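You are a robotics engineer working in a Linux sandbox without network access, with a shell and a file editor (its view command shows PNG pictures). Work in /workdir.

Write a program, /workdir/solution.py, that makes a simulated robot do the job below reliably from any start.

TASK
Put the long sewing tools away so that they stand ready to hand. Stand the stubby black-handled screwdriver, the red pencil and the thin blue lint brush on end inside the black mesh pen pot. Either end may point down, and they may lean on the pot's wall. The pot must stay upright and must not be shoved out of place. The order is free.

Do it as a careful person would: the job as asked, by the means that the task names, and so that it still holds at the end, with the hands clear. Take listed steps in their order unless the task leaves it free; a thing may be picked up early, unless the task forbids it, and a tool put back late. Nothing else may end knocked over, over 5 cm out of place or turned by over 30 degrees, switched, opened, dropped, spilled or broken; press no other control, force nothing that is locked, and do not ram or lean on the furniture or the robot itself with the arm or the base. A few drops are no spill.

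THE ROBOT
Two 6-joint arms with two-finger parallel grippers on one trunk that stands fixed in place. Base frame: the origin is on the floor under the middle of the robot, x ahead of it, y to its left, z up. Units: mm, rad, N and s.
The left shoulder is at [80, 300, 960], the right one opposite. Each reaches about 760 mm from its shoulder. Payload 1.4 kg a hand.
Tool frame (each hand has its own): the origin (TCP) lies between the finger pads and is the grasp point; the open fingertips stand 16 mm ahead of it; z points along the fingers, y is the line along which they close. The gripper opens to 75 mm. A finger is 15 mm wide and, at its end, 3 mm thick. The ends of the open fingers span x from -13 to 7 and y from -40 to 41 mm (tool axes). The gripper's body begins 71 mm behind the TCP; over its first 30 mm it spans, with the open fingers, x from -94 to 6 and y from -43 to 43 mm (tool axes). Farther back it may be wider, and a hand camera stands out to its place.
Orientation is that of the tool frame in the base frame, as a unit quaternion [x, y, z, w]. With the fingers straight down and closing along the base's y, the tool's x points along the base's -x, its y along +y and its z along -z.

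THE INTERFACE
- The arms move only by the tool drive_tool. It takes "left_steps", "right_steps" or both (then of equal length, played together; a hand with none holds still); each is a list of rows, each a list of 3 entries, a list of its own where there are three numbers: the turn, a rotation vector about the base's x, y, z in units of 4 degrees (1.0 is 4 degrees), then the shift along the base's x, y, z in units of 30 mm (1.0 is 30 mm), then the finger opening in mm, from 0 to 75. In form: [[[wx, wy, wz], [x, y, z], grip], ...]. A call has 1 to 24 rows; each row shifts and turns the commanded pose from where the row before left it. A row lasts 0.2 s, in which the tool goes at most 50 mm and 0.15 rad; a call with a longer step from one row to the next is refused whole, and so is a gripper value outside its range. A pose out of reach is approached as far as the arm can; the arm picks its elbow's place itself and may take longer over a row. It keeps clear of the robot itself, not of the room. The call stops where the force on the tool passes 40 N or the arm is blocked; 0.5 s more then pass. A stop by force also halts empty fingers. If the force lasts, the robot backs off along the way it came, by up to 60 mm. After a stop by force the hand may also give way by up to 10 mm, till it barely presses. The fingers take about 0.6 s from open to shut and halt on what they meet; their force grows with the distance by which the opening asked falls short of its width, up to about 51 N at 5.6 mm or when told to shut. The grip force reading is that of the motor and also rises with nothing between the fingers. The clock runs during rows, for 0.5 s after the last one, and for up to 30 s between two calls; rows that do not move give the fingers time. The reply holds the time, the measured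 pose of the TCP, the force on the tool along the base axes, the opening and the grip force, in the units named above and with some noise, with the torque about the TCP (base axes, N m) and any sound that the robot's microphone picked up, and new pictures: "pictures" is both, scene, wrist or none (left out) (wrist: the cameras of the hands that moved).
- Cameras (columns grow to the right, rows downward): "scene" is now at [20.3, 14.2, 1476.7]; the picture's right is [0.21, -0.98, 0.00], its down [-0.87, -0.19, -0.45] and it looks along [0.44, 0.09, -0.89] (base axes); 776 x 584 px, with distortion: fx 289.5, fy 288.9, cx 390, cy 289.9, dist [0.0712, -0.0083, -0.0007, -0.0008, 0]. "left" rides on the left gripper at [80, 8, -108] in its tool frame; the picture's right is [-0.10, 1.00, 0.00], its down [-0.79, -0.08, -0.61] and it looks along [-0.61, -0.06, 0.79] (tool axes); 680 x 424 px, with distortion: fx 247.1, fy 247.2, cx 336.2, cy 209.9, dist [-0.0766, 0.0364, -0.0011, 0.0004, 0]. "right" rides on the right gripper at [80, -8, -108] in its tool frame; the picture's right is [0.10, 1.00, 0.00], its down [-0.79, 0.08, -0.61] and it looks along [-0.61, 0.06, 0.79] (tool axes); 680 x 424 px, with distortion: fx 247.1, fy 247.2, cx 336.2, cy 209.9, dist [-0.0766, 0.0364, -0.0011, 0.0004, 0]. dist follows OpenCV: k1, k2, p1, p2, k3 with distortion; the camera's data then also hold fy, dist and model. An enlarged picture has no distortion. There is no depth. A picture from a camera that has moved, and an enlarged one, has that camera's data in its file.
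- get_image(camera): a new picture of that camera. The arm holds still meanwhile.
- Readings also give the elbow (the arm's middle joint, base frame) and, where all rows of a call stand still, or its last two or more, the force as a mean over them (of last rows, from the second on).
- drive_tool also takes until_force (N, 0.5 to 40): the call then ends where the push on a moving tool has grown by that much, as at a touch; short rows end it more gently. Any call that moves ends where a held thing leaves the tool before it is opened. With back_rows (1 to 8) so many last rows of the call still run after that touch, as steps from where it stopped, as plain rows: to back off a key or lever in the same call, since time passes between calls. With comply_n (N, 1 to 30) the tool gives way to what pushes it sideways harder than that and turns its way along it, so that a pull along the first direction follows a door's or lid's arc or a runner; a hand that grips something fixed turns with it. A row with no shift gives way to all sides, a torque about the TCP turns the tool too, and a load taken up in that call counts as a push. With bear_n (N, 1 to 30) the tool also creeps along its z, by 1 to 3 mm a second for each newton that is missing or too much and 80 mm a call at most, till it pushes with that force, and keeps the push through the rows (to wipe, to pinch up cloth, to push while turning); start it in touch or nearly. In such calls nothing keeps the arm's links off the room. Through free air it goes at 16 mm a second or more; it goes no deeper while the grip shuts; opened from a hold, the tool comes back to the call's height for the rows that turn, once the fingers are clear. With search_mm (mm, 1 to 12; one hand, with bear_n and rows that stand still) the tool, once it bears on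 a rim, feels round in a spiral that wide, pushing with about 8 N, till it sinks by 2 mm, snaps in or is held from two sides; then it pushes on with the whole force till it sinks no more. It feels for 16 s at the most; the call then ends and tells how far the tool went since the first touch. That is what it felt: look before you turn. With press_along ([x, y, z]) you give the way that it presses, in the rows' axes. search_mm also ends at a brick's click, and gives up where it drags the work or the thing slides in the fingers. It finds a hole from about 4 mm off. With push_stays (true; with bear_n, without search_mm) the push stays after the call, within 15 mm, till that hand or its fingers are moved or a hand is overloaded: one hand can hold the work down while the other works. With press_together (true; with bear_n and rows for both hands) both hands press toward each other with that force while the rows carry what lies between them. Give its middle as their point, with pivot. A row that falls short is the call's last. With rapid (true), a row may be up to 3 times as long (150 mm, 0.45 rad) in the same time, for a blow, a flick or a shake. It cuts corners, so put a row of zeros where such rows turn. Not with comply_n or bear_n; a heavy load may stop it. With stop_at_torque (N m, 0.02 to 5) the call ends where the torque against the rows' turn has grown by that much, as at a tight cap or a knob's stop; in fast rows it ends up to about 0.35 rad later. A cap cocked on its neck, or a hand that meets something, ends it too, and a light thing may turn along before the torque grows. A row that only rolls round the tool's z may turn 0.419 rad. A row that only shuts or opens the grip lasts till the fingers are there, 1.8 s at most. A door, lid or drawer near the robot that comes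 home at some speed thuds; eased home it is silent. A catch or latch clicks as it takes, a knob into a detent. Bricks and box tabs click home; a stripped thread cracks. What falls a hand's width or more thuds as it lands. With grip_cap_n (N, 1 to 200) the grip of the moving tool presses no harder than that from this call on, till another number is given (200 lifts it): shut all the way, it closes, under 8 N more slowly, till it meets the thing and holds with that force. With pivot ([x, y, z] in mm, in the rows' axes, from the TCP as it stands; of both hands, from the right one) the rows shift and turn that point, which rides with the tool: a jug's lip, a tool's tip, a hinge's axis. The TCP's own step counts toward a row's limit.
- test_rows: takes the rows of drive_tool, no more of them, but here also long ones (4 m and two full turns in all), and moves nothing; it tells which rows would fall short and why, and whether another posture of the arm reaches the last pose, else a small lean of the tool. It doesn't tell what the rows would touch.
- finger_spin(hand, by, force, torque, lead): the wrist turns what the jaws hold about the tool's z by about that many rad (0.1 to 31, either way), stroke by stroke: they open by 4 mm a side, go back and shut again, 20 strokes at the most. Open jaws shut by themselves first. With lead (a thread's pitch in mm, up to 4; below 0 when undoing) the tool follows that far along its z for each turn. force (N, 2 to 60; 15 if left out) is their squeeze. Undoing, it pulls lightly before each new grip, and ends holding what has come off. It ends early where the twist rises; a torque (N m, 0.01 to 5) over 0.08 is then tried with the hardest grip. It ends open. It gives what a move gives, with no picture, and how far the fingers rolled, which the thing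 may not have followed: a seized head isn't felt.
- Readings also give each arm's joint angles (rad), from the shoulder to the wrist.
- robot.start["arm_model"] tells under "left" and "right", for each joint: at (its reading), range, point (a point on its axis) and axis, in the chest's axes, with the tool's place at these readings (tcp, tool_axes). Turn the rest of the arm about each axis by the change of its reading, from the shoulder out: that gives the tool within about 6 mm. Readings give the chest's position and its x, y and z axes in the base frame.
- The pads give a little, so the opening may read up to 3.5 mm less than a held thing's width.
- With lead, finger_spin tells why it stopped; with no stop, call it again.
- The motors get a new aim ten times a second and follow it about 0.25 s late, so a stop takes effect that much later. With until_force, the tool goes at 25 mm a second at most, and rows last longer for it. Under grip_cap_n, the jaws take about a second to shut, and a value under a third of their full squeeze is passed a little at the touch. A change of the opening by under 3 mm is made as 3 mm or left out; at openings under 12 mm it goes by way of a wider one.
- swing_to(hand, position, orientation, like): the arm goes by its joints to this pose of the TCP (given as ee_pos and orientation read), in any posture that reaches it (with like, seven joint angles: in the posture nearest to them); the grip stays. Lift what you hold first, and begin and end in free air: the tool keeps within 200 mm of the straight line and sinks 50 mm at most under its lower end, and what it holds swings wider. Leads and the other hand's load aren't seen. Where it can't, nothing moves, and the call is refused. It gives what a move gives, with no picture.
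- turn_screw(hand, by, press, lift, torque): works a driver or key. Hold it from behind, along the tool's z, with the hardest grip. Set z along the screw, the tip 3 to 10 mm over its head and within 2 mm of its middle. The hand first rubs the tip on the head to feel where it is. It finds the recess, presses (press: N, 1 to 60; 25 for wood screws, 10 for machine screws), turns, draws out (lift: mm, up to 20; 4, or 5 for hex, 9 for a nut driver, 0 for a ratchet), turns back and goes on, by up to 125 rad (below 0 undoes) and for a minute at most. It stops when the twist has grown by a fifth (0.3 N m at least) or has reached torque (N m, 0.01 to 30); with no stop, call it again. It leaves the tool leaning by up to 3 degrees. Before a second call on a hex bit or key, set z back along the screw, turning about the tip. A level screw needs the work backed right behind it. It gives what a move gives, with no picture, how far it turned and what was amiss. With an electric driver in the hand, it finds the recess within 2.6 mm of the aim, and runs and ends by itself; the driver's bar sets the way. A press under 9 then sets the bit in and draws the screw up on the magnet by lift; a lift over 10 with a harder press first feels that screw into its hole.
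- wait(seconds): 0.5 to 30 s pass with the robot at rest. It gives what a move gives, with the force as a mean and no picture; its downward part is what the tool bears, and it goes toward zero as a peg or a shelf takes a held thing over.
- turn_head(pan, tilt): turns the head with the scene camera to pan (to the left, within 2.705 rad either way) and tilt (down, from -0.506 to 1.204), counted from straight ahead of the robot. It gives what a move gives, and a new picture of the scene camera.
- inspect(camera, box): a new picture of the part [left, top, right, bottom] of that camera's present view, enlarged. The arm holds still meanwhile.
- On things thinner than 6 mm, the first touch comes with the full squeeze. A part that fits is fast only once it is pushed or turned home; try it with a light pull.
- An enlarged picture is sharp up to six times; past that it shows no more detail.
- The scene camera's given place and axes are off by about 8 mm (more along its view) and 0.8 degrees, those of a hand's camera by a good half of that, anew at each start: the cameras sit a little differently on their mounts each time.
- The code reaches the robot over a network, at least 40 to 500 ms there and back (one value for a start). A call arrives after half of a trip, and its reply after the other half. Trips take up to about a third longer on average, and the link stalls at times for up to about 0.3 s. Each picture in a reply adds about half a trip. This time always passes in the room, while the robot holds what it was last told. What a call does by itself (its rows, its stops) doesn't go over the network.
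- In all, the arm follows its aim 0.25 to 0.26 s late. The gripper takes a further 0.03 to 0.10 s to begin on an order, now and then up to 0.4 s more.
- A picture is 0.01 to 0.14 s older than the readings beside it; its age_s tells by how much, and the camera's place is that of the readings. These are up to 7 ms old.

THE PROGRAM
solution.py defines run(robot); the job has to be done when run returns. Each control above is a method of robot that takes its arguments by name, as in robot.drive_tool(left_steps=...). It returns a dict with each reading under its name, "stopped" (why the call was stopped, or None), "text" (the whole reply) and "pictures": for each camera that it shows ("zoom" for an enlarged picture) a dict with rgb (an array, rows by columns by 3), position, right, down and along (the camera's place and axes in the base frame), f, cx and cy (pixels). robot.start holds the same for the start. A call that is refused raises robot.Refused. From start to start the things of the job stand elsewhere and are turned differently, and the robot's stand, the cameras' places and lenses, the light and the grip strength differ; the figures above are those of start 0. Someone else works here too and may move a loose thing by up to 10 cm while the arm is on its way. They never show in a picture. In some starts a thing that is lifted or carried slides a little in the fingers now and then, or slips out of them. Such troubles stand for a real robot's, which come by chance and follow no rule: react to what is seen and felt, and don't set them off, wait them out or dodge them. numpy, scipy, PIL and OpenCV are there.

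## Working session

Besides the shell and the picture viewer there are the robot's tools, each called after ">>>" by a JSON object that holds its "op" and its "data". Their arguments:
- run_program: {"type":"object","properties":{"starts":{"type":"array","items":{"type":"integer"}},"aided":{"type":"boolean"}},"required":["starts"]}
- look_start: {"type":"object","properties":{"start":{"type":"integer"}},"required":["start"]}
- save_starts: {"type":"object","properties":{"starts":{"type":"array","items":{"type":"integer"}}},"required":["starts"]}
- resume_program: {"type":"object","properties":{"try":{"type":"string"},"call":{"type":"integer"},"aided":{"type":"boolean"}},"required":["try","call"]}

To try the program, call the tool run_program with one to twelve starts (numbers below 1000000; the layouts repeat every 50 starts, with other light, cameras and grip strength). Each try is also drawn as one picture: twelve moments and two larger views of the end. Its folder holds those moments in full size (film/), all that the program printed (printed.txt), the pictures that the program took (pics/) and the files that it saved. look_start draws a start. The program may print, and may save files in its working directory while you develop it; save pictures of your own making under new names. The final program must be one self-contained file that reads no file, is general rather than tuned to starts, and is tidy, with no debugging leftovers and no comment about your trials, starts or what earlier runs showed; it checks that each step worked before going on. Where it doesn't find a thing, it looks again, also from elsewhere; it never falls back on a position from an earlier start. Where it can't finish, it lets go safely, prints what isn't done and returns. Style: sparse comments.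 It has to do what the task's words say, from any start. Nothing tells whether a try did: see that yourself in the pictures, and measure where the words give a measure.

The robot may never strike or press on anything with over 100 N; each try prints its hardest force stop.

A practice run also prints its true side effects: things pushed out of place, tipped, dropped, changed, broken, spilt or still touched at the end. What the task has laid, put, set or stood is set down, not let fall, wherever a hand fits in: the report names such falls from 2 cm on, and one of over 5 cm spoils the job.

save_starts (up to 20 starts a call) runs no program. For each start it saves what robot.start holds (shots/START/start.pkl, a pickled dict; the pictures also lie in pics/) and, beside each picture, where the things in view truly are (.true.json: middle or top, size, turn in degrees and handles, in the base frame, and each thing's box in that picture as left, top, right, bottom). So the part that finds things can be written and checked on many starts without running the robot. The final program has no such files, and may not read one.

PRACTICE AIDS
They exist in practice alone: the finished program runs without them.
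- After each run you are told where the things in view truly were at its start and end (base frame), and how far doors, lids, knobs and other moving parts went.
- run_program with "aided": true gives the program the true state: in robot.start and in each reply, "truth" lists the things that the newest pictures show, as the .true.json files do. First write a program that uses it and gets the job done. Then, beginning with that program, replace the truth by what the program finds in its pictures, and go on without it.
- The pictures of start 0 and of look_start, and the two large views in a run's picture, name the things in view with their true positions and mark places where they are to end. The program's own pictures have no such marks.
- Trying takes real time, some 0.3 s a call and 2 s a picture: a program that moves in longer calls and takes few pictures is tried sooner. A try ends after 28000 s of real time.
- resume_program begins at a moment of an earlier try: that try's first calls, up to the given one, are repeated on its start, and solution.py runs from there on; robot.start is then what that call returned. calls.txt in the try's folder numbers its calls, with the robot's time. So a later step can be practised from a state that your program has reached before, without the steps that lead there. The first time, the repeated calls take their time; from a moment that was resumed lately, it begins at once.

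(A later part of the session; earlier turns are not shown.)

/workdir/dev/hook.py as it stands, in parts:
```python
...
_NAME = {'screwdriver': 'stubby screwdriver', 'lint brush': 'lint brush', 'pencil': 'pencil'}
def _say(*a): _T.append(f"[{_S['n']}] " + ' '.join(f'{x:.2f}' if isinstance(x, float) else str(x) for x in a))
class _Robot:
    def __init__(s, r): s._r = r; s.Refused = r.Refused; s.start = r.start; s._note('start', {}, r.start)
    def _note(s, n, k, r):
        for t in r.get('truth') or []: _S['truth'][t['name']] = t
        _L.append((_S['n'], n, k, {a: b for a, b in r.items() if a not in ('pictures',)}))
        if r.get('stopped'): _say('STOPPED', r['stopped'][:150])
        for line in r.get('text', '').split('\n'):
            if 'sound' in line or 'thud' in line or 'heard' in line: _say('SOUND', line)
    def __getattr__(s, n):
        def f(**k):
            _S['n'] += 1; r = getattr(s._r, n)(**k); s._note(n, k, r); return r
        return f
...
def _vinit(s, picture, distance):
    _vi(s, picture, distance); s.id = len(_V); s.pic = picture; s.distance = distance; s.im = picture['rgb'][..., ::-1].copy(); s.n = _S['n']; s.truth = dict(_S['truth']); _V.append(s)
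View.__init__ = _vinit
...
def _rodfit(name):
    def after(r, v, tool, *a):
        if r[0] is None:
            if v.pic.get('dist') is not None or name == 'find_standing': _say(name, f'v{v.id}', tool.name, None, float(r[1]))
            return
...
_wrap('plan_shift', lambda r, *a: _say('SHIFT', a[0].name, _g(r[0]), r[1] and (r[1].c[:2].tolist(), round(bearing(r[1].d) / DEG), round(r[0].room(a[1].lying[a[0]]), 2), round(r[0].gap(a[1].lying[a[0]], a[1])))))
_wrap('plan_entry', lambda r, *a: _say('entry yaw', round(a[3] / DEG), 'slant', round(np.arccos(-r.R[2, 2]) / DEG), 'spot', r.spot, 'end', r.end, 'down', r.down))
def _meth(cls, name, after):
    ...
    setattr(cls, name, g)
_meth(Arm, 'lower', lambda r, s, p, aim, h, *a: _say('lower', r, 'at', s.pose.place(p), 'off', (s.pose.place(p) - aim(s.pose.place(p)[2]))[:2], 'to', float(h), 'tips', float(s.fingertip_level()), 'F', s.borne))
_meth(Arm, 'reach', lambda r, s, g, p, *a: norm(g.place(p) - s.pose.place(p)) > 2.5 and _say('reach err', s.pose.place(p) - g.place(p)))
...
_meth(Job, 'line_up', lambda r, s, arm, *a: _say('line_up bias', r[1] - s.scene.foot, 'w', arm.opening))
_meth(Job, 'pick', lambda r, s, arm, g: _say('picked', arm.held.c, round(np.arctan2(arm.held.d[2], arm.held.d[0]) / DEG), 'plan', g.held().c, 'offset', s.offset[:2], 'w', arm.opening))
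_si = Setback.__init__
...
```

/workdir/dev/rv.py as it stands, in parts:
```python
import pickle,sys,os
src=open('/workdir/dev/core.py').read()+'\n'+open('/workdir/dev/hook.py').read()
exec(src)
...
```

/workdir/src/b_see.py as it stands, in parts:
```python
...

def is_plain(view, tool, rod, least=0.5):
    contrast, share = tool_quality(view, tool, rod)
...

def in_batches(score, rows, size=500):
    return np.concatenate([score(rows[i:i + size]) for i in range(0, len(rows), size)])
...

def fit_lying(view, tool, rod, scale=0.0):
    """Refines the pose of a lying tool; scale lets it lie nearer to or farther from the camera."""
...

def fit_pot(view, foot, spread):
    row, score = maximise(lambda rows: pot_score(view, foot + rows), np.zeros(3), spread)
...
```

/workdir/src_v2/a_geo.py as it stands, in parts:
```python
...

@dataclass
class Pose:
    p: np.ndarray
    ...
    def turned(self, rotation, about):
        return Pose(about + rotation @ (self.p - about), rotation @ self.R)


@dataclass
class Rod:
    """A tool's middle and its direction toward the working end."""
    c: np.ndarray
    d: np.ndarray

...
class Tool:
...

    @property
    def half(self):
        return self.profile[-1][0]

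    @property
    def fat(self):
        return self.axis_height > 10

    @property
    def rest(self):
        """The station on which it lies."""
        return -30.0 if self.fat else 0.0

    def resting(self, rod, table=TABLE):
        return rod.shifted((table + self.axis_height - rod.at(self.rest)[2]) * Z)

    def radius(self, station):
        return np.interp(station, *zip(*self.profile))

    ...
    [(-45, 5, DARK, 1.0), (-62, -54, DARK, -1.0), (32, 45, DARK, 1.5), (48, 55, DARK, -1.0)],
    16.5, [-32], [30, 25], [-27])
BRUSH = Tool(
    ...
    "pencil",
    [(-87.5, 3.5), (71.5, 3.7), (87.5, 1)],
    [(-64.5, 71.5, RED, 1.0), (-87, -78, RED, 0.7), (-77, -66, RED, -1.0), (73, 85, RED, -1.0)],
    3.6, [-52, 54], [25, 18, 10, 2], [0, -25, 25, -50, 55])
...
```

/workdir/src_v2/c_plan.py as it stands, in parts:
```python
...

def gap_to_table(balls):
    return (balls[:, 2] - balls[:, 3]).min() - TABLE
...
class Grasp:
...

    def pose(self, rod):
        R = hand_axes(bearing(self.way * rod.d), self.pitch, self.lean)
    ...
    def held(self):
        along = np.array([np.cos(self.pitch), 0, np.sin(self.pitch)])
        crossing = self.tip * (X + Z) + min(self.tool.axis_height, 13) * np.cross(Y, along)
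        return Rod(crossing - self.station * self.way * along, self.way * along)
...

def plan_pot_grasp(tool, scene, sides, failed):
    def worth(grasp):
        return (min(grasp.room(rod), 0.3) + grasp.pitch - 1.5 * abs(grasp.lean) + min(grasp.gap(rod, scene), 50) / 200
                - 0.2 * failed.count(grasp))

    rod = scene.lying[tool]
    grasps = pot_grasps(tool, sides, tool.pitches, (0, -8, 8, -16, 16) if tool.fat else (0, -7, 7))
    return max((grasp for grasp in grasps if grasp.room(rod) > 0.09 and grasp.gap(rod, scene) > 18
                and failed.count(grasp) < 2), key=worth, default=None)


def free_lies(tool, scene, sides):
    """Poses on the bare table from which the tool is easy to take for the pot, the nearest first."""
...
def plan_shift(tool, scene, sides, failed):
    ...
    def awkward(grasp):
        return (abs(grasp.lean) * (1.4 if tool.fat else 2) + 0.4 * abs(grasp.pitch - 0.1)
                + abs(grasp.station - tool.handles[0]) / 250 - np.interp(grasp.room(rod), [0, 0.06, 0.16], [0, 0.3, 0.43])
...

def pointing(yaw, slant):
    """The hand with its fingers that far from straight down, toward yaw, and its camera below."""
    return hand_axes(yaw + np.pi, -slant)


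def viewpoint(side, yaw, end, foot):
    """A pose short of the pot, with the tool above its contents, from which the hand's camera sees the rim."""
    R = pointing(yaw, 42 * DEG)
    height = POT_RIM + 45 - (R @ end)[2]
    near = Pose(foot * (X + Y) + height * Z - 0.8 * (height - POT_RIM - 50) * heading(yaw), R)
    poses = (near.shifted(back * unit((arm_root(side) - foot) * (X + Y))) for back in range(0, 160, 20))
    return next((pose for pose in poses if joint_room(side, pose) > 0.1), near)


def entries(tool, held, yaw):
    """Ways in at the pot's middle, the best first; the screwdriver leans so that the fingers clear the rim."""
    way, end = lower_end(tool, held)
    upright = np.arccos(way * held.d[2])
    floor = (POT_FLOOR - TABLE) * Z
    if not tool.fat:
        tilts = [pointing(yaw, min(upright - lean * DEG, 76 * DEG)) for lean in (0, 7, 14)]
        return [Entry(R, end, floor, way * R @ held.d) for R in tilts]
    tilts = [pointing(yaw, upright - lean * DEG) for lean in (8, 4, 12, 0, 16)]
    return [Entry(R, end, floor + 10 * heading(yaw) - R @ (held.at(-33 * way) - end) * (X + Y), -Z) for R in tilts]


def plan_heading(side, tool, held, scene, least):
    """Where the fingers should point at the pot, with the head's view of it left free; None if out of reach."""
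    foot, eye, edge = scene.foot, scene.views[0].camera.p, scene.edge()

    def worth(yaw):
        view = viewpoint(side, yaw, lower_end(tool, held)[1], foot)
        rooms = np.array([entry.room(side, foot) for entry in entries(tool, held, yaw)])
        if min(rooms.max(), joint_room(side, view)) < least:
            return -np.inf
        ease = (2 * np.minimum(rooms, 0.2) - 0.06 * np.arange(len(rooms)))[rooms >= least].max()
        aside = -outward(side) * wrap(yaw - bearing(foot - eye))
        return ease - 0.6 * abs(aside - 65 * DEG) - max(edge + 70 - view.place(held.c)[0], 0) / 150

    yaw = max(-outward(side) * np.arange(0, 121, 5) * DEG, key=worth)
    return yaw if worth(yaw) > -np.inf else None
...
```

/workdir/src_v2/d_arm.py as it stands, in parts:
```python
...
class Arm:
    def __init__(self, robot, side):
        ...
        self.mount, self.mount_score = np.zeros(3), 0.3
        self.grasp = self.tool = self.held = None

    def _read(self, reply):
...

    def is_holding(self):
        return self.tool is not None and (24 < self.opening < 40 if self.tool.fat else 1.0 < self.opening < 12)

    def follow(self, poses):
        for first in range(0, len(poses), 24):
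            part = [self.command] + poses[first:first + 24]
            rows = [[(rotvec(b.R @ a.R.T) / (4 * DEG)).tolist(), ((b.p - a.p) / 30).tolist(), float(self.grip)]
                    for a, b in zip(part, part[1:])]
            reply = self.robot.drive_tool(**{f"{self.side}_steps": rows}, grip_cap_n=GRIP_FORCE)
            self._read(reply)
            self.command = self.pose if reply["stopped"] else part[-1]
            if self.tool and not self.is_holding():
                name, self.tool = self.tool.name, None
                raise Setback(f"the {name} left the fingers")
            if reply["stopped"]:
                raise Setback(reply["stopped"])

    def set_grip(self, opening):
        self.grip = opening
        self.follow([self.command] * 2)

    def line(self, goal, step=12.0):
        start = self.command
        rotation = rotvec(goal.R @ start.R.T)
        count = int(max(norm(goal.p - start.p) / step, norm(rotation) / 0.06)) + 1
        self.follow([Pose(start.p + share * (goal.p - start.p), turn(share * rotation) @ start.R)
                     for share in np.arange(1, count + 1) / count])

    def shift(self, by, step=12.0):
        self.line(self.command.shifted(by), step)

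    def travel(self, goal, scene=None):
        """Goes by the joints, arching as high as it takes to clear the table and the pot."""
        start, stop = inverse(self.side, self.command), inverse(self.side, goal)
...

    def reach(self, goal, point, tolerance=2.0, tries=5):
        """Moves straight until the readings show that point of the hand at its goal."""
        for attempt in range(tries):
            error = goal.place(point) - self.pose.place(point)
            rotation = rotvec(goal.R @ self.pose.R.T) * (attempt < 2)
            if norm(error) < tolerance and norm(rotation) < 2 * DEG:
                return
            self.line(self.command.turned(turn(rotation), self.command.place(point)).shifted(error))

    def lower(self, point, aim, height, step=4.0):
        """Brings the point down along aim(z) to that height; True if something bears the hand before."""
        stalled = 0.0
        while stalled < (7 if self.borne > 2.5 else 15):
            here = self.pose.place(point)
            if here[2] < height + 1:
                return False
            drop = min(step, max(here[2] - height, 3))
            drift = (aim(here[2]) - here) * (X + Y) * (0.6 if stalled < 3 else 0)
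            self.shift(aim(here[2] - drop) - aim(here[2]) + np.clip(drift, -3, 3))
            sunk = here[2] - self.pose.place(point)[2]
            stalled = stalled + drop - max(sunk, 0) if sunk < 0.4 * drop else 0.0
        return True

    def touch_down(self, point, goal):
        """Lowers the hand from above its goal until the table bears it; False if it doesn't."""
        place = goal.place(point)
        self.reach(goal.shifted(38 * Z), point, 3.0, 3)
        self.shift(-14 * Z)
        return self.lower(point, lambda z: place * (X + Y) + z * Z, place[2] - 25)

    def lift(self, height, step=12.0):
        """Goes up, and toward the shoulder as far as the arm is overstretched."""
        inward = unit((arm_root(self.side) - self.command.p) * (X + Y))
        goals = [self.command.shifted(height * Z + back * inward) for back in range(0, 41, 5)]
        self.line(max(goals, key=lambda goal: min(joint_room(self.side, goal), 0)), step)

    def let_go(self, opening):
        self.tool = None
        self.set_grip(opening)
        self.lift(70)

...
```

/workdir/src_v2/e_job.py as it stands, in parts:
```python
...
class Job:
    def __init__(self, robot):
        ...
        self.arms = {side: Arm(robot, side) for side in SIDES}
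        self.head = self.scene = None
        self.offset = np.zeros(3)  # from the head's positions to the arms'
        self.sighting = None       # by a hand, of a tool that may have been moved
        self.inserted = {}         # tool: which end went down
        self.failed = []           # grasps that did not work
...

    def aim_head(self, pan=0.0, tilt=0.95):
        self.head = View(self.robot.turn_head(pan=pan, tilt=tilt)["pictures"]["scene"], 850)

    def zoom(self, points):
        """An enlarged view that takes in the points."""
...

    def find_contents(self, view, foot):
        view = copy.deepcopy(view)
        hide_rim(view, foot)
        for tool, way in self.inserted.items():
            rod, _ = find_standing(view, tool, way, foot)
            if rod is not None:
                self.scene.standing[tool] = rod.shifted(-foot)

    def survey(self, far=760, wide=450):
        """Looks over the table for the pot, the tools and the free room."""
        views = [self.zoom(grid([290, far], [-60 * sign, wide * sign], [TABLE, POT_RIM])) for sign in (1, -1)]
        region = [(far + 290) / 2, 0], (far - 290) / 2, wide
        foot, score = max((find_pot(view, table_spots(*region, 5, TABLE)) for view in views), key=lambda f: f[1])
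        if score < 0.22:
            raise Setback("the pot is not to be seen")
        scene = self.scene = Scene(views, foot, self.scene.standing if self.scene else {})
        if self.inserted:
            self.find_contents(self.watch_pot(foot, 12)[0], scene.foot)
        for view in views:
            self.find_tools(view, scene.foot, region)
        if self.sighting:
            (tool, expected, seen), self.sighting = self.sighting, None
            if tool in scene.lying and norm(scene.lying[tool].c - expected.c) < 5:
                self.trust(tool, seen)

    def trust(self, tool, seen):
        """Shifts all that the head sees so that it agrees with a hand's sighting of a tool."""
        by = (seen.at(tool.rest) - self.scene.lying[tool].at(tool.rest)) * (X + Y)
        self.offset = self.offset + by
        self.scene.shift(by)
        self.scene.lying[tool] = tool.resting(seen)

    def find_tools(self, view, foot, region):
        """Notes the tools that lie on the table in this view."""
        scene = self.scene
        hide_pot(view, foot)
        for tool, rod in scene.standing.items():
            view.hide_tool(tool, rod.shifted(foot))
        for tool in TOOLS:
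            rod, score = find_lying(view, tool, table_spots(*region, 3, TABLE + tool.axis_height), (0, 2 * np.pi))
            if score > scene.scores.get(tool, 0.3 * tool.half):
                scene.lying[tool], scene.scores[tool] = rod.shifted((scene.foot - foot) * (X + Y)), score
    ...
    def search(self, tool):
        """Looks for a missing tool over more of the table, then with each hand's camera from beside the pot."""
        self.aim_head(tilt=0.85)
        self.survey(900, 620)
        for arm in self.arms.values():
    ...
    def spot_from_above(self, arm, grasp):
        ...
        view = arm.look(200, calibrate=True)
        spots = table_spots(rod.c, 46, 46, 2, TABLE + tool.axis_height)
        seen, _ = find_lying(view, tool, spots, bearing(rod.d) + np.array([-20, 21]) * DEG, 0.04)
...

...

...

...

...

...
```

View /workdir/dev/t.png

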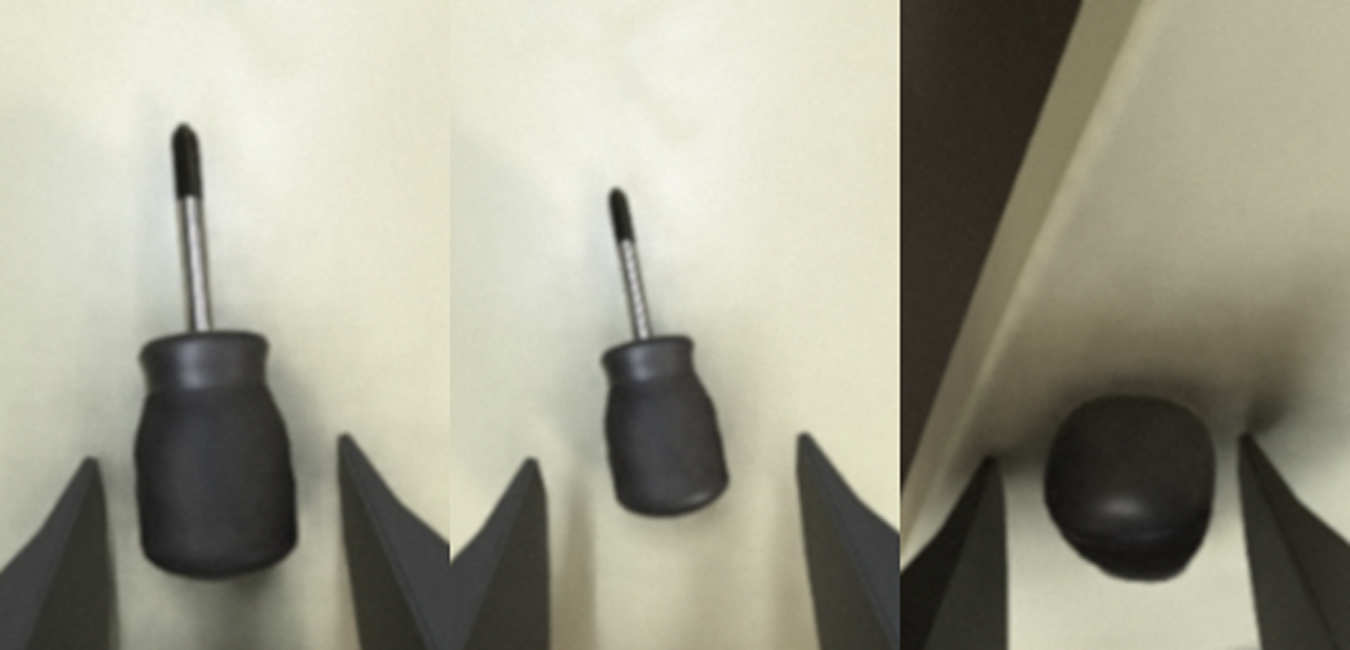

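```bash
cd /workdir && python3 - <<'E'
def edit(path, *pairs):
    s=open(path).read()
    for p in pairs:
        if len(p)==2:
            assert s.count(p[0])==1,(path,p[0],s.count(p[0])); s=s.replace(p[0],p[1])
        else:
            i=s.index(p[0]); j=s.index(p[1],i) if p[1] else len(s); s=s[:i]+p[2]+s[j:]
    open(path,'w').write(s)
open('dev/ed.py','w').write('''def edit(path, *pairs):
    s=open(path).read()
    for p in pairs:
        if len(p)==2:
            assert s.count(p[0])==1,(path,p[0],s.count(p[0])); s=s.replace(p[0],p[1])
        else:
            i=s.index(p[0]); j=s.index(p[1],i) if p[1] else len(s); s=s[:i]+p[2]+s[j:]
    open(path,'w').write(s)
''')
edit('src/a_geo.py',
("    16.5, [-32], [30, 25], [-27])","    16.5, [31], [28, 22], [-27])"),
("""    [(-87.5, 3.5), (71.5, 3.7), (87.5, 1)],
    [(-64.5, 71.5, RED, 1.0), (-87, -78, RED, 0.7), (-77, -66, RED, -1.0), (73, 85, RED, -1.0)],""",
"""    [(-86, 3.5), (70.5, 3.7), (86, 1)],
    [(-63.5, 70.5, RED, 1.0), (-85.5, -77, RED, 0.7), (-76, -65, RED, -1.0), (72, 84, RED, -1.0)],"""),
("""        return Pose(about + rotation @ (self.p - about), rotation @ self.R)
""","""        return Pose(about + rotation @ (self.p - about), rotation @ self.R)

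    def steps_to(self, goal, step, angle):
        rotation = rotvec(goal.R @ self.R.T)
        count = int(max(norm(goal.p - self.p) / step, norm(rotation) / angle)) + 1
        return [Pose(self.p + share * (goal.p - self.p), turn(share * rotation) @ self.R)
                for share in np.arange(1, count + 1) / count]
"""))
edit('src/b_see.py',
("def fit_lying","def fit_pot",'''def fit_lying(view, tool, rod):
    """Refines the pose of a lying tool."""
    along, shown = heading(bearing(rod.d)), broadside(view, rod.c, rod.d)
    spread = np.array([4 / max(shown, 0.4) ** 1.5, 4, 4 / tool.half, 3 * DEG])

    def poses(rows):
        axes = heading(bearing(rod.d) + rows[:, 2], np.clip(rows[:, 3], -14 * DEG, 14 * DEG))
        return rod.at(tool.rest) + rows[:, :1] * along + rows[:, 1:2] * np.cross(Z, along) - tool.rest * axes, axes

    def score(rows):
        return (shown * tool_agreement(view, tool, *poses(rows)) - 0.1 * (rows[:, 0] / spread[0]) ** 2
                - (40 if tool.fat else 150) * rows[:, 3] ** 2)

    row, best = maximise(score, np.zeros(4), spread, 16)
    return Rod(*(part[0] for part in poses(row[None]))), best


def find_lying(view, tool, spots, yaws):
    """The pose that is most like the tool with its middle at one of the spots, and its score."""
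    colour = tool.marks[0][2]
    ring = spots[:, None] + (2 * tool.radius(0) + 3) * heading(np.arange(12) * 30 * DEG)
    stands_out = view.sample(spots)[:, colour] - view.sample(ring)[..., colour].mean(1)
    rows = grid(np.argsort(-stands_out)[:400], np.arange(*yaws, (10 if tool.fat else 4) * DEG))
    centres, axes = spots[rows[:, 0].astype(int)], heading(rows[:, 1])
    scores = in_batches(lambda i: tool_score(view, tool, centres[i], axes[i], 2.5), np.arange(len(rows)))
    fits = []
    for _ in range(3):
        best = scores.argmax()
        fits.append(fit_lying(view, tool, Rod(centres[best], axes[best])))
        scores[(norm(centres - centres[best]) < 25) & (axes @ axes[best] > 0.8)] = -np.inf
    return max(fits, key=lambda fit: fit[1])


'''),
("def is_plain","def in_batches",'''def is_plain(view, tool, rod, least_contrast, least_share):
    contrast, share = tool_quality(view, tool, rod)
    return contrast > least_contrast and share > least_share


'''))
edit('src/c_plan.py',
("def gap_to_table",'''def gap_to_wall(balls, foot):
    """From the pot's wall, on either side of it."""
    aside = np.abs(norm(balls[:, :2] - foot[:2]) - (POT_INNER + POT_OUTER) / 2) - (POT_OUTER - POT_INNER) / 2
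    return (np.hypot(np.maximum(aside, 0), np.maximum(balls[:, 2] - POT_RIM, 0)) - balls[:, 3]).min()


def gap_to_table'''),
("    @property\n    def opening","    def pose(self, rod)",'''    @property
    def width(self):
        return 2 * self.tool.radius(self.station)

    @property
    def opening(self):
        return max(self.width + 20, 32) + 26 * abs(self.lean)

    @property
    def tip(self):
        """The point between the fingertips that goes under the tool's axis; it is nearer to the lower finger."""
        return np.array([np.interp(self.pitch, [-0.2, 0.2], [FINGER_FRONT, FINGER_HEEL]), 13 * self.lean, FINGER_END])

    def is_like(self, other):
        return ((self.side, self.tool, self.way) == (other.side, other.tool, other.way)
                and abs(self.pitch - other.pitch) < 10 * DEG and abs(self.lean - other.lean) < 10 * DEG)

'''),
("min(self.tool.axis_height, 13) * np.cross","self.tool.axis_height * np.cross"),
("def plan_pot_grasp","def free_lies",'''def plan_pot_grasp(tool, scene, sides, failed):
    def worth(grasp):
        return (min(grasp.room(rod), 0.3) + grasp.pitch - 1.5 * abs(grasp.lean) + min(grasp.gap(rod, scene), 50) / 200
                - 0.2 * sum(map(grasp.is_like, failed)))

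    rod = scene.lying[tool]
    grasps = pot_grasps(tool, sides, tool.pitches, (0, -7, 7))
    return max((grasp for grasp in grasps if grasp.room(rod) > 0.09 and grasp.gap(rod, scene) > 18
                and sum(map(grasp.is_like, failed)) < 3), key=worth, default=None)


'''),
("        return (abs(grasp.lean) * (1.4","    rod = scene.lying[tool]\n    grasps = [Grasp",'''        return (1.4 * abs(grasp.lean) + 0.5 * abs(grasp.pitch - 0.1) + abs(grasp.station - tool.handles[0]) / 250
                - np.interp(grasp.room(rod), [0, 0.06, 0.16], [0, 0.3, 0.43]) - min(grasp.gap(rod, scene), 25) / 25
                + 0.15 * sum(map(grasp.is_like, failed)))

'''),
("@dataclass\nclass Entry",None,'''def pointing(yaw, slant):
    """The hand with its fingers that far from straight down, toward yaw, and its camera below."""
    return hand_axes(yaw + np.pi, -slant)


@dataclass
class Entry:
    """How a held tool goes into the pot."""
    yaw: float
    slant: float        # of the fingers, at the end
    swing: float        # by this much more they slant above the pot, where the arm would be overstretched
    end: np.ndarray     # the lower end, in the tool frame
    spot: np.ndarray    # where that end meets the floor, from the pot's foot
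    down: np.ndarray    # the way in

    def aim(self, foot, height):
        """Where the lower end is while it is that high over the pot's floor."""
        return foot + self.spot + height * self.down / self.down[2]

    def pose(self, foot, height):
        R = pointing(self.yaw, self.slant + self.swing * ramp(height, 20, 100))
        return Pose(self.aim(foot, height) - R @ self.end, R)

    def room(self, side, foot):
        return joint_room(side, *(self.pose(foot, height) for height in (0, 30, OVER_POT + 24)))


def viewpoint(side, yaw, end, foot):
    """A pose short of the pot, with the tool above its contents, from which the hand's camera sees the rim."""
    R = pointing(yaw, 42 * DEG)
    height = POT_RIM + 45 - (R @ end)[2]
    near = Pose(foot * (X + Y) + height * Z - 0.8 * (height - POT_RIM - 50) * heading(yaw), R)
    poses = (near.shifted(back * unit((arm_root(side) - foot) * (X + Y))) for back in range(0, 160, 20))
    return next((pose for pose in poses if joint_room(side, pose) > 0.1), near)


def entries(side, tool, held, yaw, foot):
    """Ways in at the pot's middle, the best first; the screwdriver leans so that the fingers clear the rim."""
    way, end = lower_end(tool, held)
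    upright = np.arccos(way * held.d[2])
    for lean in (10, 6, 14, 2, 18, 24, -4) if tool.fat else (0, 7, -7, 14):
        slant = min(upright - lean * DEG, 76 * DEG)
        down = -Z if tool.fat else way * pointing(yaw, slant) @ held.d
        swings = [Entry(yaw, slant, min(swing * DEG, 80 * DEG - slant), end, (POT_FLOOR - TABLE) * Z, down)
                  for swing in (0, 7, 14, 21)]
        yield max(swings, key=lambda entry: min(entry.room(side, foot), 0.13))


def plan_heading(side, tool, held, scene, least):
    """Where the fingers should point at the pot, with the head's view of it left free; None if out of reach."""
    foot, eye, edge = scene.foot, scene.views[0].camera.p, scene.edge()
    farther = foot + 14 * (Z + unit((foot - arm_root(side)) * (X + Y)))

    def worth(yaw):
        view = viewpoint(side, yaw, lower_end(tool, held)[1], foot)
        rooms = np.array([entry.room(side, farther) for entry in entries(side, tool, held, yaw, farther)])
        if min(rooms.max(), joint_room(side, view)) < least:
            return -np.inf
        ease = (3 * np.minimum(rooms, 0.13) - 0.06 * np.arange(len(rooms)))[rooms >= least].max()
        aside = -outward(side) * wrap(yaw - bearing(foot - eye))
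        return ease - 0.6 * abs(aside - 60 * DEG) - max(edge + 70 - view.place(held.c)[0], 0) / 150

    yaw = max(-outward(side) * np.arange(0, 121, 7.5) * DEG, key=worth)
    return yaw if worth(yaw) > -np.inf else None


def plan_entry(side, tool, held, yaw, scene, foot, avoid):
    """The lean and the spot on the floor that keep the tool and the hand clearest of pot and contents."""
    ways = list(entries(side, tool, held, yaw, foot))
    rooms = [entry.room(side, foot) for entry in ways]
    ways = [entry for entry, room in zip(ways, rooms) if room >= min(max(rooms), 0.06)]
    contents, hand, body = scene.contents(), hand_balls(20), tool.balls(held)
    fingers = np.pad(np.vstack(finger_points(15, np.arange(FINGER_END, -62, -2))), ((0, 0), (0, 1)))

    def worth(entry):
        poses = [entry.pose(scene.foot, height) for height in ((0, 35, 70, 100) if tool.fat else (0, 40))]
        swept, last = np.vstack([placed(body, pose) for pose in poses]), poses[0]
        wall = gap_to_wall(swept, scene.foot)
        clear = min(wall, gap_to_wall(placed(fingers, last), scene.foot) + 1, gap_between(swept, contents) + 3,
                    gap_between(placed(hand, last), contents) + 8, gap_to_table(placed(hand, last)) - 10,
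                    *(norm(entry.aim(0, 70) - point) for point in avoid))
        return clear + 0.25 * (entry.spot @ heading(yaw) if tool.fat else wall)

    shifts = grid(span(28, 4), span(28, 4), [0]) * (0.5 if tool.fat else 1)
    shifts = shifts[norm(shifts) <= shifts.max()]
    return max((replace(way, spot=way.spot + shift) for way in ways for shift in shifts), key=worth)
'''))
edit('src/d_arm.py',
("        self.grasp = self.tool = self.held = None\n","        self.table = TABLE + 4  # its height by this arm's readings\n        self.grasp = self.tool = self.held = None\n"),
("    def is_holding","    def travel",'''    def is_holding(self):
        return self.tool is not None and 0.6 * self.grasp.width - 2.5 < self.opening < self.grasp.width + 5

    def follow(self, poses, grips=None):
        rows = []
        for pose, grip in zip(poses, [self.grip] * len(poses) if grips is None else grips):
            for step in self.command.steps_to(pose, 40, 0.14):
                rows.append([(rotvec(step.R @ self.command.R.T) / (4 * DEG)).tolist(),
                             ((step.p - self.command.p) / 30).tolist(), float(grip)])
                self.command = step
        for first in range(0, len(rows), 24):
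            try:
                reply = self.robot.drive_tool(**{f"{self.side}_steps": rows[first:first + 24]}, grip_cap_n=GRIP_FORCE)
                self._read(reply)
                if self.tool and not self.is_holding():
                    name, self.tool = self.tool.name, None
                    raise Setback(f"the {name} is not in the fingers")
                if reply["stopped"]:
                    raise Setback(reply["stopped"])
            except Setback:
                raise

    def set_grip(self, opening):
        self.grip = opening
        self.follow([self.command] * 2)

    def line(self, goal, step=12.0):
        self.follow(self.command.steps_to(goal, step, 0.06))

    def shift(self, by, step=12.0):
        self.line(self.command.shifted(by), step)

'''))
# follow, written properly: the command only advances with the rows that were sent
edit('src/d_arm.py',
("    def follow","    def set_grip",'''    def follow(self, poses, grips=None):
        """Sends the poses as rows, each with its opening or else with the present one."""
        steps = [(step, grip) for a, b, grip in zip([self.command] + poses, poses, grips or itertools.repeat(self.grip))
                 for step in a.steps_to(b, 40, 0.14)]
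        for first in range(0, len(steps), 24):
            part = [(self.command, None)] + steps[first:first + 24]
            rows = [[(rotvec(b.R @ a.R.T) / (4 * DEG)).tolist(), ((b.p - a.p) / 30).tolist(), float(grip)]
                    for (a, _), (b, grip) in zip(part, part[1:])]
            reply = self.robot.drive_tool(**{f"{self.side}_steps": rows}, grip_cap_n=GRIP_FORCE)
            self._read(reply)
            self.command = self.pose if reply["stopped"] else part[-1][0]
            if self.tool and not self.is_holding():
                name, self.tool = self.tool.name, None
                raise Setback(f"the {name} is not in the fingers")
            if reply["stopped"]:
                raise Setback(reply["stopped"])

'''),
("    def reach","    def lift",'''    def reach(self, goal, point, tolerance=2.0, tries=5):
        """Moves straight until the readings show that point of the hand at its goal, short of overstretching."""
        for attempt in range(tries):
            error = goal.place(point) - self.pose.place(point)
            rotation = rotvec(goal.R @ self.pose.R.T) * (attempt < 2)
            if norm(error) < tolerance and norm(rotation) < 2 * DEG:
                return
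            aims = [self.command.turned(turn(share * rotation), self.command.place(point)).shifted(share * error)
                    for share in (1, 0.75, 0.5, 0.25)]
            self.line(max(aims, key=lambda aim: min(joint_room(self.side, aim), -0.025)))

    def lower(self, point, path, height, step=4.0):
        """Brings the point down to that height, the hand following path(z); True if something bears it before."""
        stalled, axes = 0.0, path(self.pose.place(point)[2]).R
        while stalled < (7 if self.borne > 2.5 else 15):
            here = self.pose.place(point)
            if here[2] < height + 1:
                return False
            drop = min(step, max(here[2] - height, 3))
            now, then = path(here[2]), path(here[2] - drop)
            drift = np.clip((now.place(point) - here) * (X + Y) * (0.6 if stalled < 3 else 0), -3, 3)
            turned, axes = self.command.turned(then.R @ axes.T, self.command.place(point)), then.R
            self.line(turned.shifted(then.place(point) - now.place(point) + drift))
            sunk = here[2] - self.pose.place(point)[2]
            stalled = stalled + drop - max(sunk, 0) if sunk < 0.4 * drop else 0.0
        return True

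    def touch_down(self, point, goal):
        """Lowers the hand from above its goal until the table bears it; False if it doesn't."""
        height = goal.place(point)[2]
        self.reach(goal.shifted(38 * Z), point, 3.0, 3)
        self.shift(-14 * Z)
        if not self.lower(point, lambda z: goal.shifted((z - height) * Z), height - 25):
            return False
        self.table = (self.table + np.clip(self.fingertip_level(), TABLE - 6, TABLE + 14)) / 2
        return True

    def shut(self, width, lean):
        """Grips on the table; a leaning hand sinks meanwhile, so that its lower finger stays on the table."""
        if abs(lean) > 5 * DEG:
            count = int((self.grip - width) / 5)
            grips = np.linspace(self.grip, width + 6, count + 1)[1:].tolist()
            self.follow([self.command.shifted((grip - self.grip) / 2 * abs(np.sin(lean)) * Z) for grip in grips], grips)
        self.set_grip(0.0)

'''))
edit('src/e_job.py',
("        self.sighting = None ","        self.inserted",'''        self.offsets = []          # as measured at each tool
        self.sighting = None       # by a hand, of a tool that may have been moved
'''),
("        self.head = self.scene = None\n","        self.head = self.scene = None\n        self.gazes = itertools.cycle([(0.0, 0.95), (0.0, 0.85), (0.3, 0.9), (-0.3, 0.9)])\n"),
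("    def aim_head","    def zoom",'''    def turn_head(self):
        pan, tilt = next(self.gazes)
        self.head = View(self.robot.turn_head(pan=pan, tilt=tilt)["pictures"]["scene"], 850)

'''),
("    def find_contents","    def find_tools",'''    def find_contents(self, view, foot):
        view = copy.deepcopy(view)
        hide_rim(view, foot)
        for tool, (way, left) in self.inserted.items():
            rod, _ = (left.shifted(foot), 0) if tool.fat else find_standing(view, tool, way, foot)
            if rod is not None:
                self.scene.standing[tool] = rod.shifted(-foot)

    def survey(self, far=760, wide=450):
        """Looks over the table for the pot, the tools and the free room."""
        self.settle()
        views = [self.zoom(grid([290, far], [-60 * sign, wide * sign], [TABLE, POT_RIM])) for sign in (1, -1)]
        region = [(far + 290) / 2, 0], (far - 290) / 2, wide
        foot, score = max((find_pot(view, table_spots(*region, 5, TABLE)) for view in views), key=lambda f: f[1])
        if score < 0.22:
            self.turn_head()
            raise Setback("the pot is not to be seen")
        scene = self.scene = Scene(views, foot, self.scene.standing if self.scene else {})
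        if self.inserted:
            self.find_contents(self.watch_pot(foot, 12)[0], scene.foot)
        for view in views:
            self.find_tools(view, scene.foot, region)
        if self.sighting:
            (tool, expected, seen), self.sighting = self.sighting, None
            if tool in scene.lying and norm(scene.lying[tool].c - expected.c) < 5:
                self.trust(tool, seen)

    def trust(self, tool, seen):
        """Shifts all that the head sees so that it agrees with a hand's sighting of a tool."""
        by = (seen.at(tool.rest) - self.scene.lying[tool].at(tool.rest)) * (X + Y)
        self.offset = self.offset + by
        self.offsets.append(self.offset)
        self.scene.shift(by)
        self.scene.lying[tool] = tool.resting(seen)

    def settle(self):
        """Returns from the last sighting's offset to the usual one."""
        if self.offsets:
            usual = np.median(self.offsets, 0)
            self.scene.shift(usual - self.offset)
            self.offset = usual

'''),
("            if score > scene.scores.get(tool, 0.3 * tool.half):","            if score > scene.scores.get(tool, 0.3 * tool.half) and is_plain(view, tool, rod, 0.33, 0.5):"),
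("        self.aim_head(tilt=0.85)\n","        self.turn_head()\n"),
("        spots = table_spots(rod.c, 46","    def lay",'''        spots = table_spots(rod.c, 46, 46, 2, arm.table + tool.axis_height)
        seen, _ = find_lying(view, tool, spots, bearing(rod.d) + np.array([-20, 21]) * DEG)
        if not is_plain(view, tool, seen, 0.25, 0.5):
            raise Setback(f"the {tool.name} is not where it was")
        if norm((seen.at(tool.rest) - rod.at(tool.rest))[:2]) > np.clip(gap - 8, 14, 24):
            self.sighting = tool, rod, seen
            raise Setback(f"the {tool.name} may have been moved")
        self.trust(tool, seen)

    def straddle(self, arm, grasp, leeway):
        """Sets the open fingers on the table on both sides of the tool; returns its pose as seen from there."""
        tool, rod = grasp.tool, self.scene.lying[grasp.tool]
        arm.grip, skid = grasp.opening, np.zeros(3)
        for attempt in range(4):
            if attempt:
                arm.lift(36)
            goal = grasp.pose(rod).shifted(-skid)
            if joint_room(arm.side, goal) < -0.025:
                raise Setback(f"the {tool.name} is out of this hand's reach")
            if not arm.touch_down(grasp.tip, goal):
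                raise Setback("the fingers did not find the table")
            view, here = arm.look(150), arm.pose.place(grasp.tip)
            seen, _ = fit_lying(view, tool, tool.resting(rod, arm.fingertip_level()))
            if not is_plain(view, tool, seen, 0.14, 0.3):
                raise Setback(f"the {tool.name} is not between the fingers")
            along, across = (np.array([seen.d, np.cross(Z, seen.d)]) @ ((seen.at(grasp.station) - here) * (X + Y)))
            is_between = abs(across) < (8 if abs(grasp.lean) < 10 * DEG else 6)
            if is_between and abs(along) < leeway * (1 + attempt / 3):
                return seen
            rod = seen if is_between else seen.shifted(((rod.c - seen.c) @ seen.d) * seen.d)
            skid = 0.5 * (here - goal.place(grasp.tip)) * (X + Y)
        raise Setback(f"the fingers do not get around the {tool.name}")

    def pick(self, arm, grasp, leeway):
        """Takes the tool under the hand, within leeway of the grasp's station, and lifts it a little."""
        tool = grasp.tool
        rod = self.straddle(arm, grasp, leeway)
        arm.shut(grasp.width, grasp.lean)
        held = rod.within(arm.pose)
        arm.grasp, arm.tool, arm.held = grasp, tool, Rod(held.c * (X + Z), unit(held.d * (X + Z)))
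        arm.lift(60, 9.0)

'''),
("            yaw = plan_heading(arm.side, tool, arm.held, scene, 0.0)","            yaw = plan_heading(arm.side, tool, arm.held, scene, -0.03)"),
("            entry = plan_entry(arm.side, tool, arm.held, yaw, scene, blocked)\n","            arm.reach(entry.pose(foot, OVER_POT), entry.end, 3.0",'''            entry = plan_entry(arm.side, tool, arm.held, yaw, scene, foot, blocked)
            arm.line(entry.pose(foot, OVER_POT + 24), 15.0)
'''),
("                return plan_entry(arm.side, tool, arm.held, yaw, scene, blocked), foot","                return plan_entry(arm.side, tool, arm.held, yaw, scene, foot, blocked), foot"),
("    def insert","    # ------------------------------------------------------------ the whole",'''    def insert(self, arm):
        """Stands the held tool in the pot."""
        tool, blocked = arm.tool, []

        def descend(height, step):
            floor = foot[2] + entry.spot[2]
            return arm.lower(entry.end, lambda z: entry.pose(foot, z - floor), floor + height, step)

        self.settle()
        for _ in range(4):
            entry, foot = self.line_up(arm, blocked)
            arm.reach(entry.pose(foot, OVER_POT), entry.end, 2.0, 4)
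            if not descend(16, 7.0):
                descend(2 if tool.fat else -6, 4.0)
            height = arm.pose.place(entry.end)[2] - entry.aim(foot, 0)[2]
            if height < 16:
                self.inserted[tool] = lower_end(tool, arm.held)[0], arm.held.carried(arm.pose).shifted(-foot)
                arm.let_go(arm.opening + (9 if tool.fat else 14))
                return
            blocked.append(entry.aim(0, 70))
            arm.line(entry.pose(foot, OVER_POT + 30))
        raise Setback(f"the {tool.name} does not go down into the pot")

'''),
("        self.pick(arm, grasp)\n","        self.pick(arm, grasp, 3.5 if tool.fat and not lie else 7 if tool.fat or not lie else 15)\n"),
("                    self.aim_head()","                    self.turn_head()"))
E
python3 - <<'E'
import sys;sys.path.insert(0,'/workdir/dev')
from ed import edit
edit('/workdir/dev/hook.py',
("def _say(*a)","class _Robot",'''def _say(*a):
    _T.append(f"[{_S['n']}] " + ' '.join(f'{x:.2f}' if isinstance(x, float) else str(x) for x in a))
    if _S.get('live'): open('trace.txt', 'a').write(_T[-1] + '\\n')
_D = []
def _flush(keep):
    while len(_V) > keep:
        v = _V.pop(0)
        e = cv2.Canny((v.maps[..., 3] * 255).astype(np.uint8), 50, 100); im = v.im.copy(); im[e > 0] = (255, 200, 0)
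        cv2.imwrite(f'v{v.id:02d}.jpg', im, [cv2.IMWRITE_JPEG_QUALITY, 88])
        _D.append(dict(n=v.n, args=getattr(v, 'args', None), distance=v.distance, camera=(v.camera.p, v.camera.R), truth=v.truth, pic={**v.pic, 'rgb': cv2.imencode('.png', v.pic['rgb'])[1]}))
'''),
("    _vi(s, picture, distance); s.id = len(_V);","    if _S.get('live'): _flush(3)\n    _vi(s, picture, distance); s.id = len(_V) + len(_D);"),
("        if r[0] is None:\n","        if name == 'find_lying' and r[0] is not None and v.pic.get('dist') is None and not is_plain(v, tool, r[0], 0.2, 0.5): return\n        if r[0] is None:\n"),
("'slant', round(np.arccos(-r.R[2, 2]) / DEG), 'spot', r.spot, 'end', r.end, 'down', r.down)","'slant', round(r.slant / DEG), '+', round(r.swing / DEG), 'lean', round((np.arccos(lower_end(a[1], a[2])[0] * a[2].d[2]) - r.slant) / DEG), 'spot', r.spot, 'end', r.end, 'room', float(r.room(a[0], a[5])))"),
("(s.pose.place(p) - aim(s.pose.place(p)[2]))[:2]","(s.pose.place(p) - aim(s.pose.place(p)[2]).place(p))[:2]"),
("lambda r, s, arm, g: _say('picked'","lambda r, s, arm, g, *a: _say('picked'"),
("def run(robot):",None,'''def run(robot):
    _S['live'] = True
    try: _run(_Robot(robot))
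    except Exception: _say(_tb.format_exc()); print(_tb.format_exc()[-400:])
    finally:
        _flush(0)
        _pk.dump({'calls': _L, 'views': _D}, open('log.pkl', 'wb'))
'''))
E
cd /workdir && python3 dev/build.py dev/hook.py && tail -c 1500 dev/t8.py
```

```text
000,1200),np.uint8);m[int(edge):int(edge)+315,:1000]=1;cv2.circle(m,(int(foot[1]+600),int(foot[0])),45,0,-1)
    sc.is_bare=lambda p:m[p[...,0].astype(int),p[...,1].astype(int)+600]>0
    job=Job.__new__(Job);job.scene=sc;o=[];t0=time.time()
    for tool in TOOLS:
        sides=job.reaching_sides(tool);rod=sc.lying[tool];g=plan_pot_grasp(tool,sc,sides,[]);txt=''
        if not g:
            g,lie=plan_shift(tool,sc,sides,[])
            if g is None: o.append('NONE');continue
            txt=f'S{g.side[0]} s{g.station} p{g.pitch/DEG:.0f} l{g.lean/DEG:.0f} r{g.room(rod):.2f} g{g.gap(rod,sc):.0f} '
            a=A(g.side);a.sc=sc;a.tool=tool;a.held=g.held();a.command=g.pose(rod).shifted(60*Z);a.travel(g.level().pose(lie).shifted(HOVER*Z),sc)
            txt+=f'e{min(l[1] for l in a.log)-edge:.0f} ';rod=sc.lying[tool]=lie;g=plan_pot_grasp(tool,sc,sides,[])
        a=A(g.side);a.sc=sc;a.tool=tool;a.held=g.held();a.command=g.pose(rod).shifted(60*Z)
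        yaw=plan_heading(g.side,tool,a.held,sc,0);a.travel(viewpoint(g.side,yaw,lower_end(tool,a.held)[1],foot),sc);L=np.array(a.log)
        e=plan_entry(g.side,tool,a.held,yaw,sc)
        txt+=f'|{g.side[0]}{len(sides)} p{g.pitch/DEG:.0f} l{g.lean/DEG:.0f} y{abs(yaw-bearing(foot-V.camera.p))/DEG:.0f} sl{np.arccos(-e.R[2,2])/DEG:.0f} r{e.room(g.side,foot):.2f} e{L[0,1]-edge:.0f}/{L[:,1].min()-edge:.0f}/{L[-1,1]-edge:.0f}'
        o.append(txt.ljust(70));del sc.lying[tool]
    print(str(i).ljust(2),*o,round(time.time()-t0),flush=True)
```

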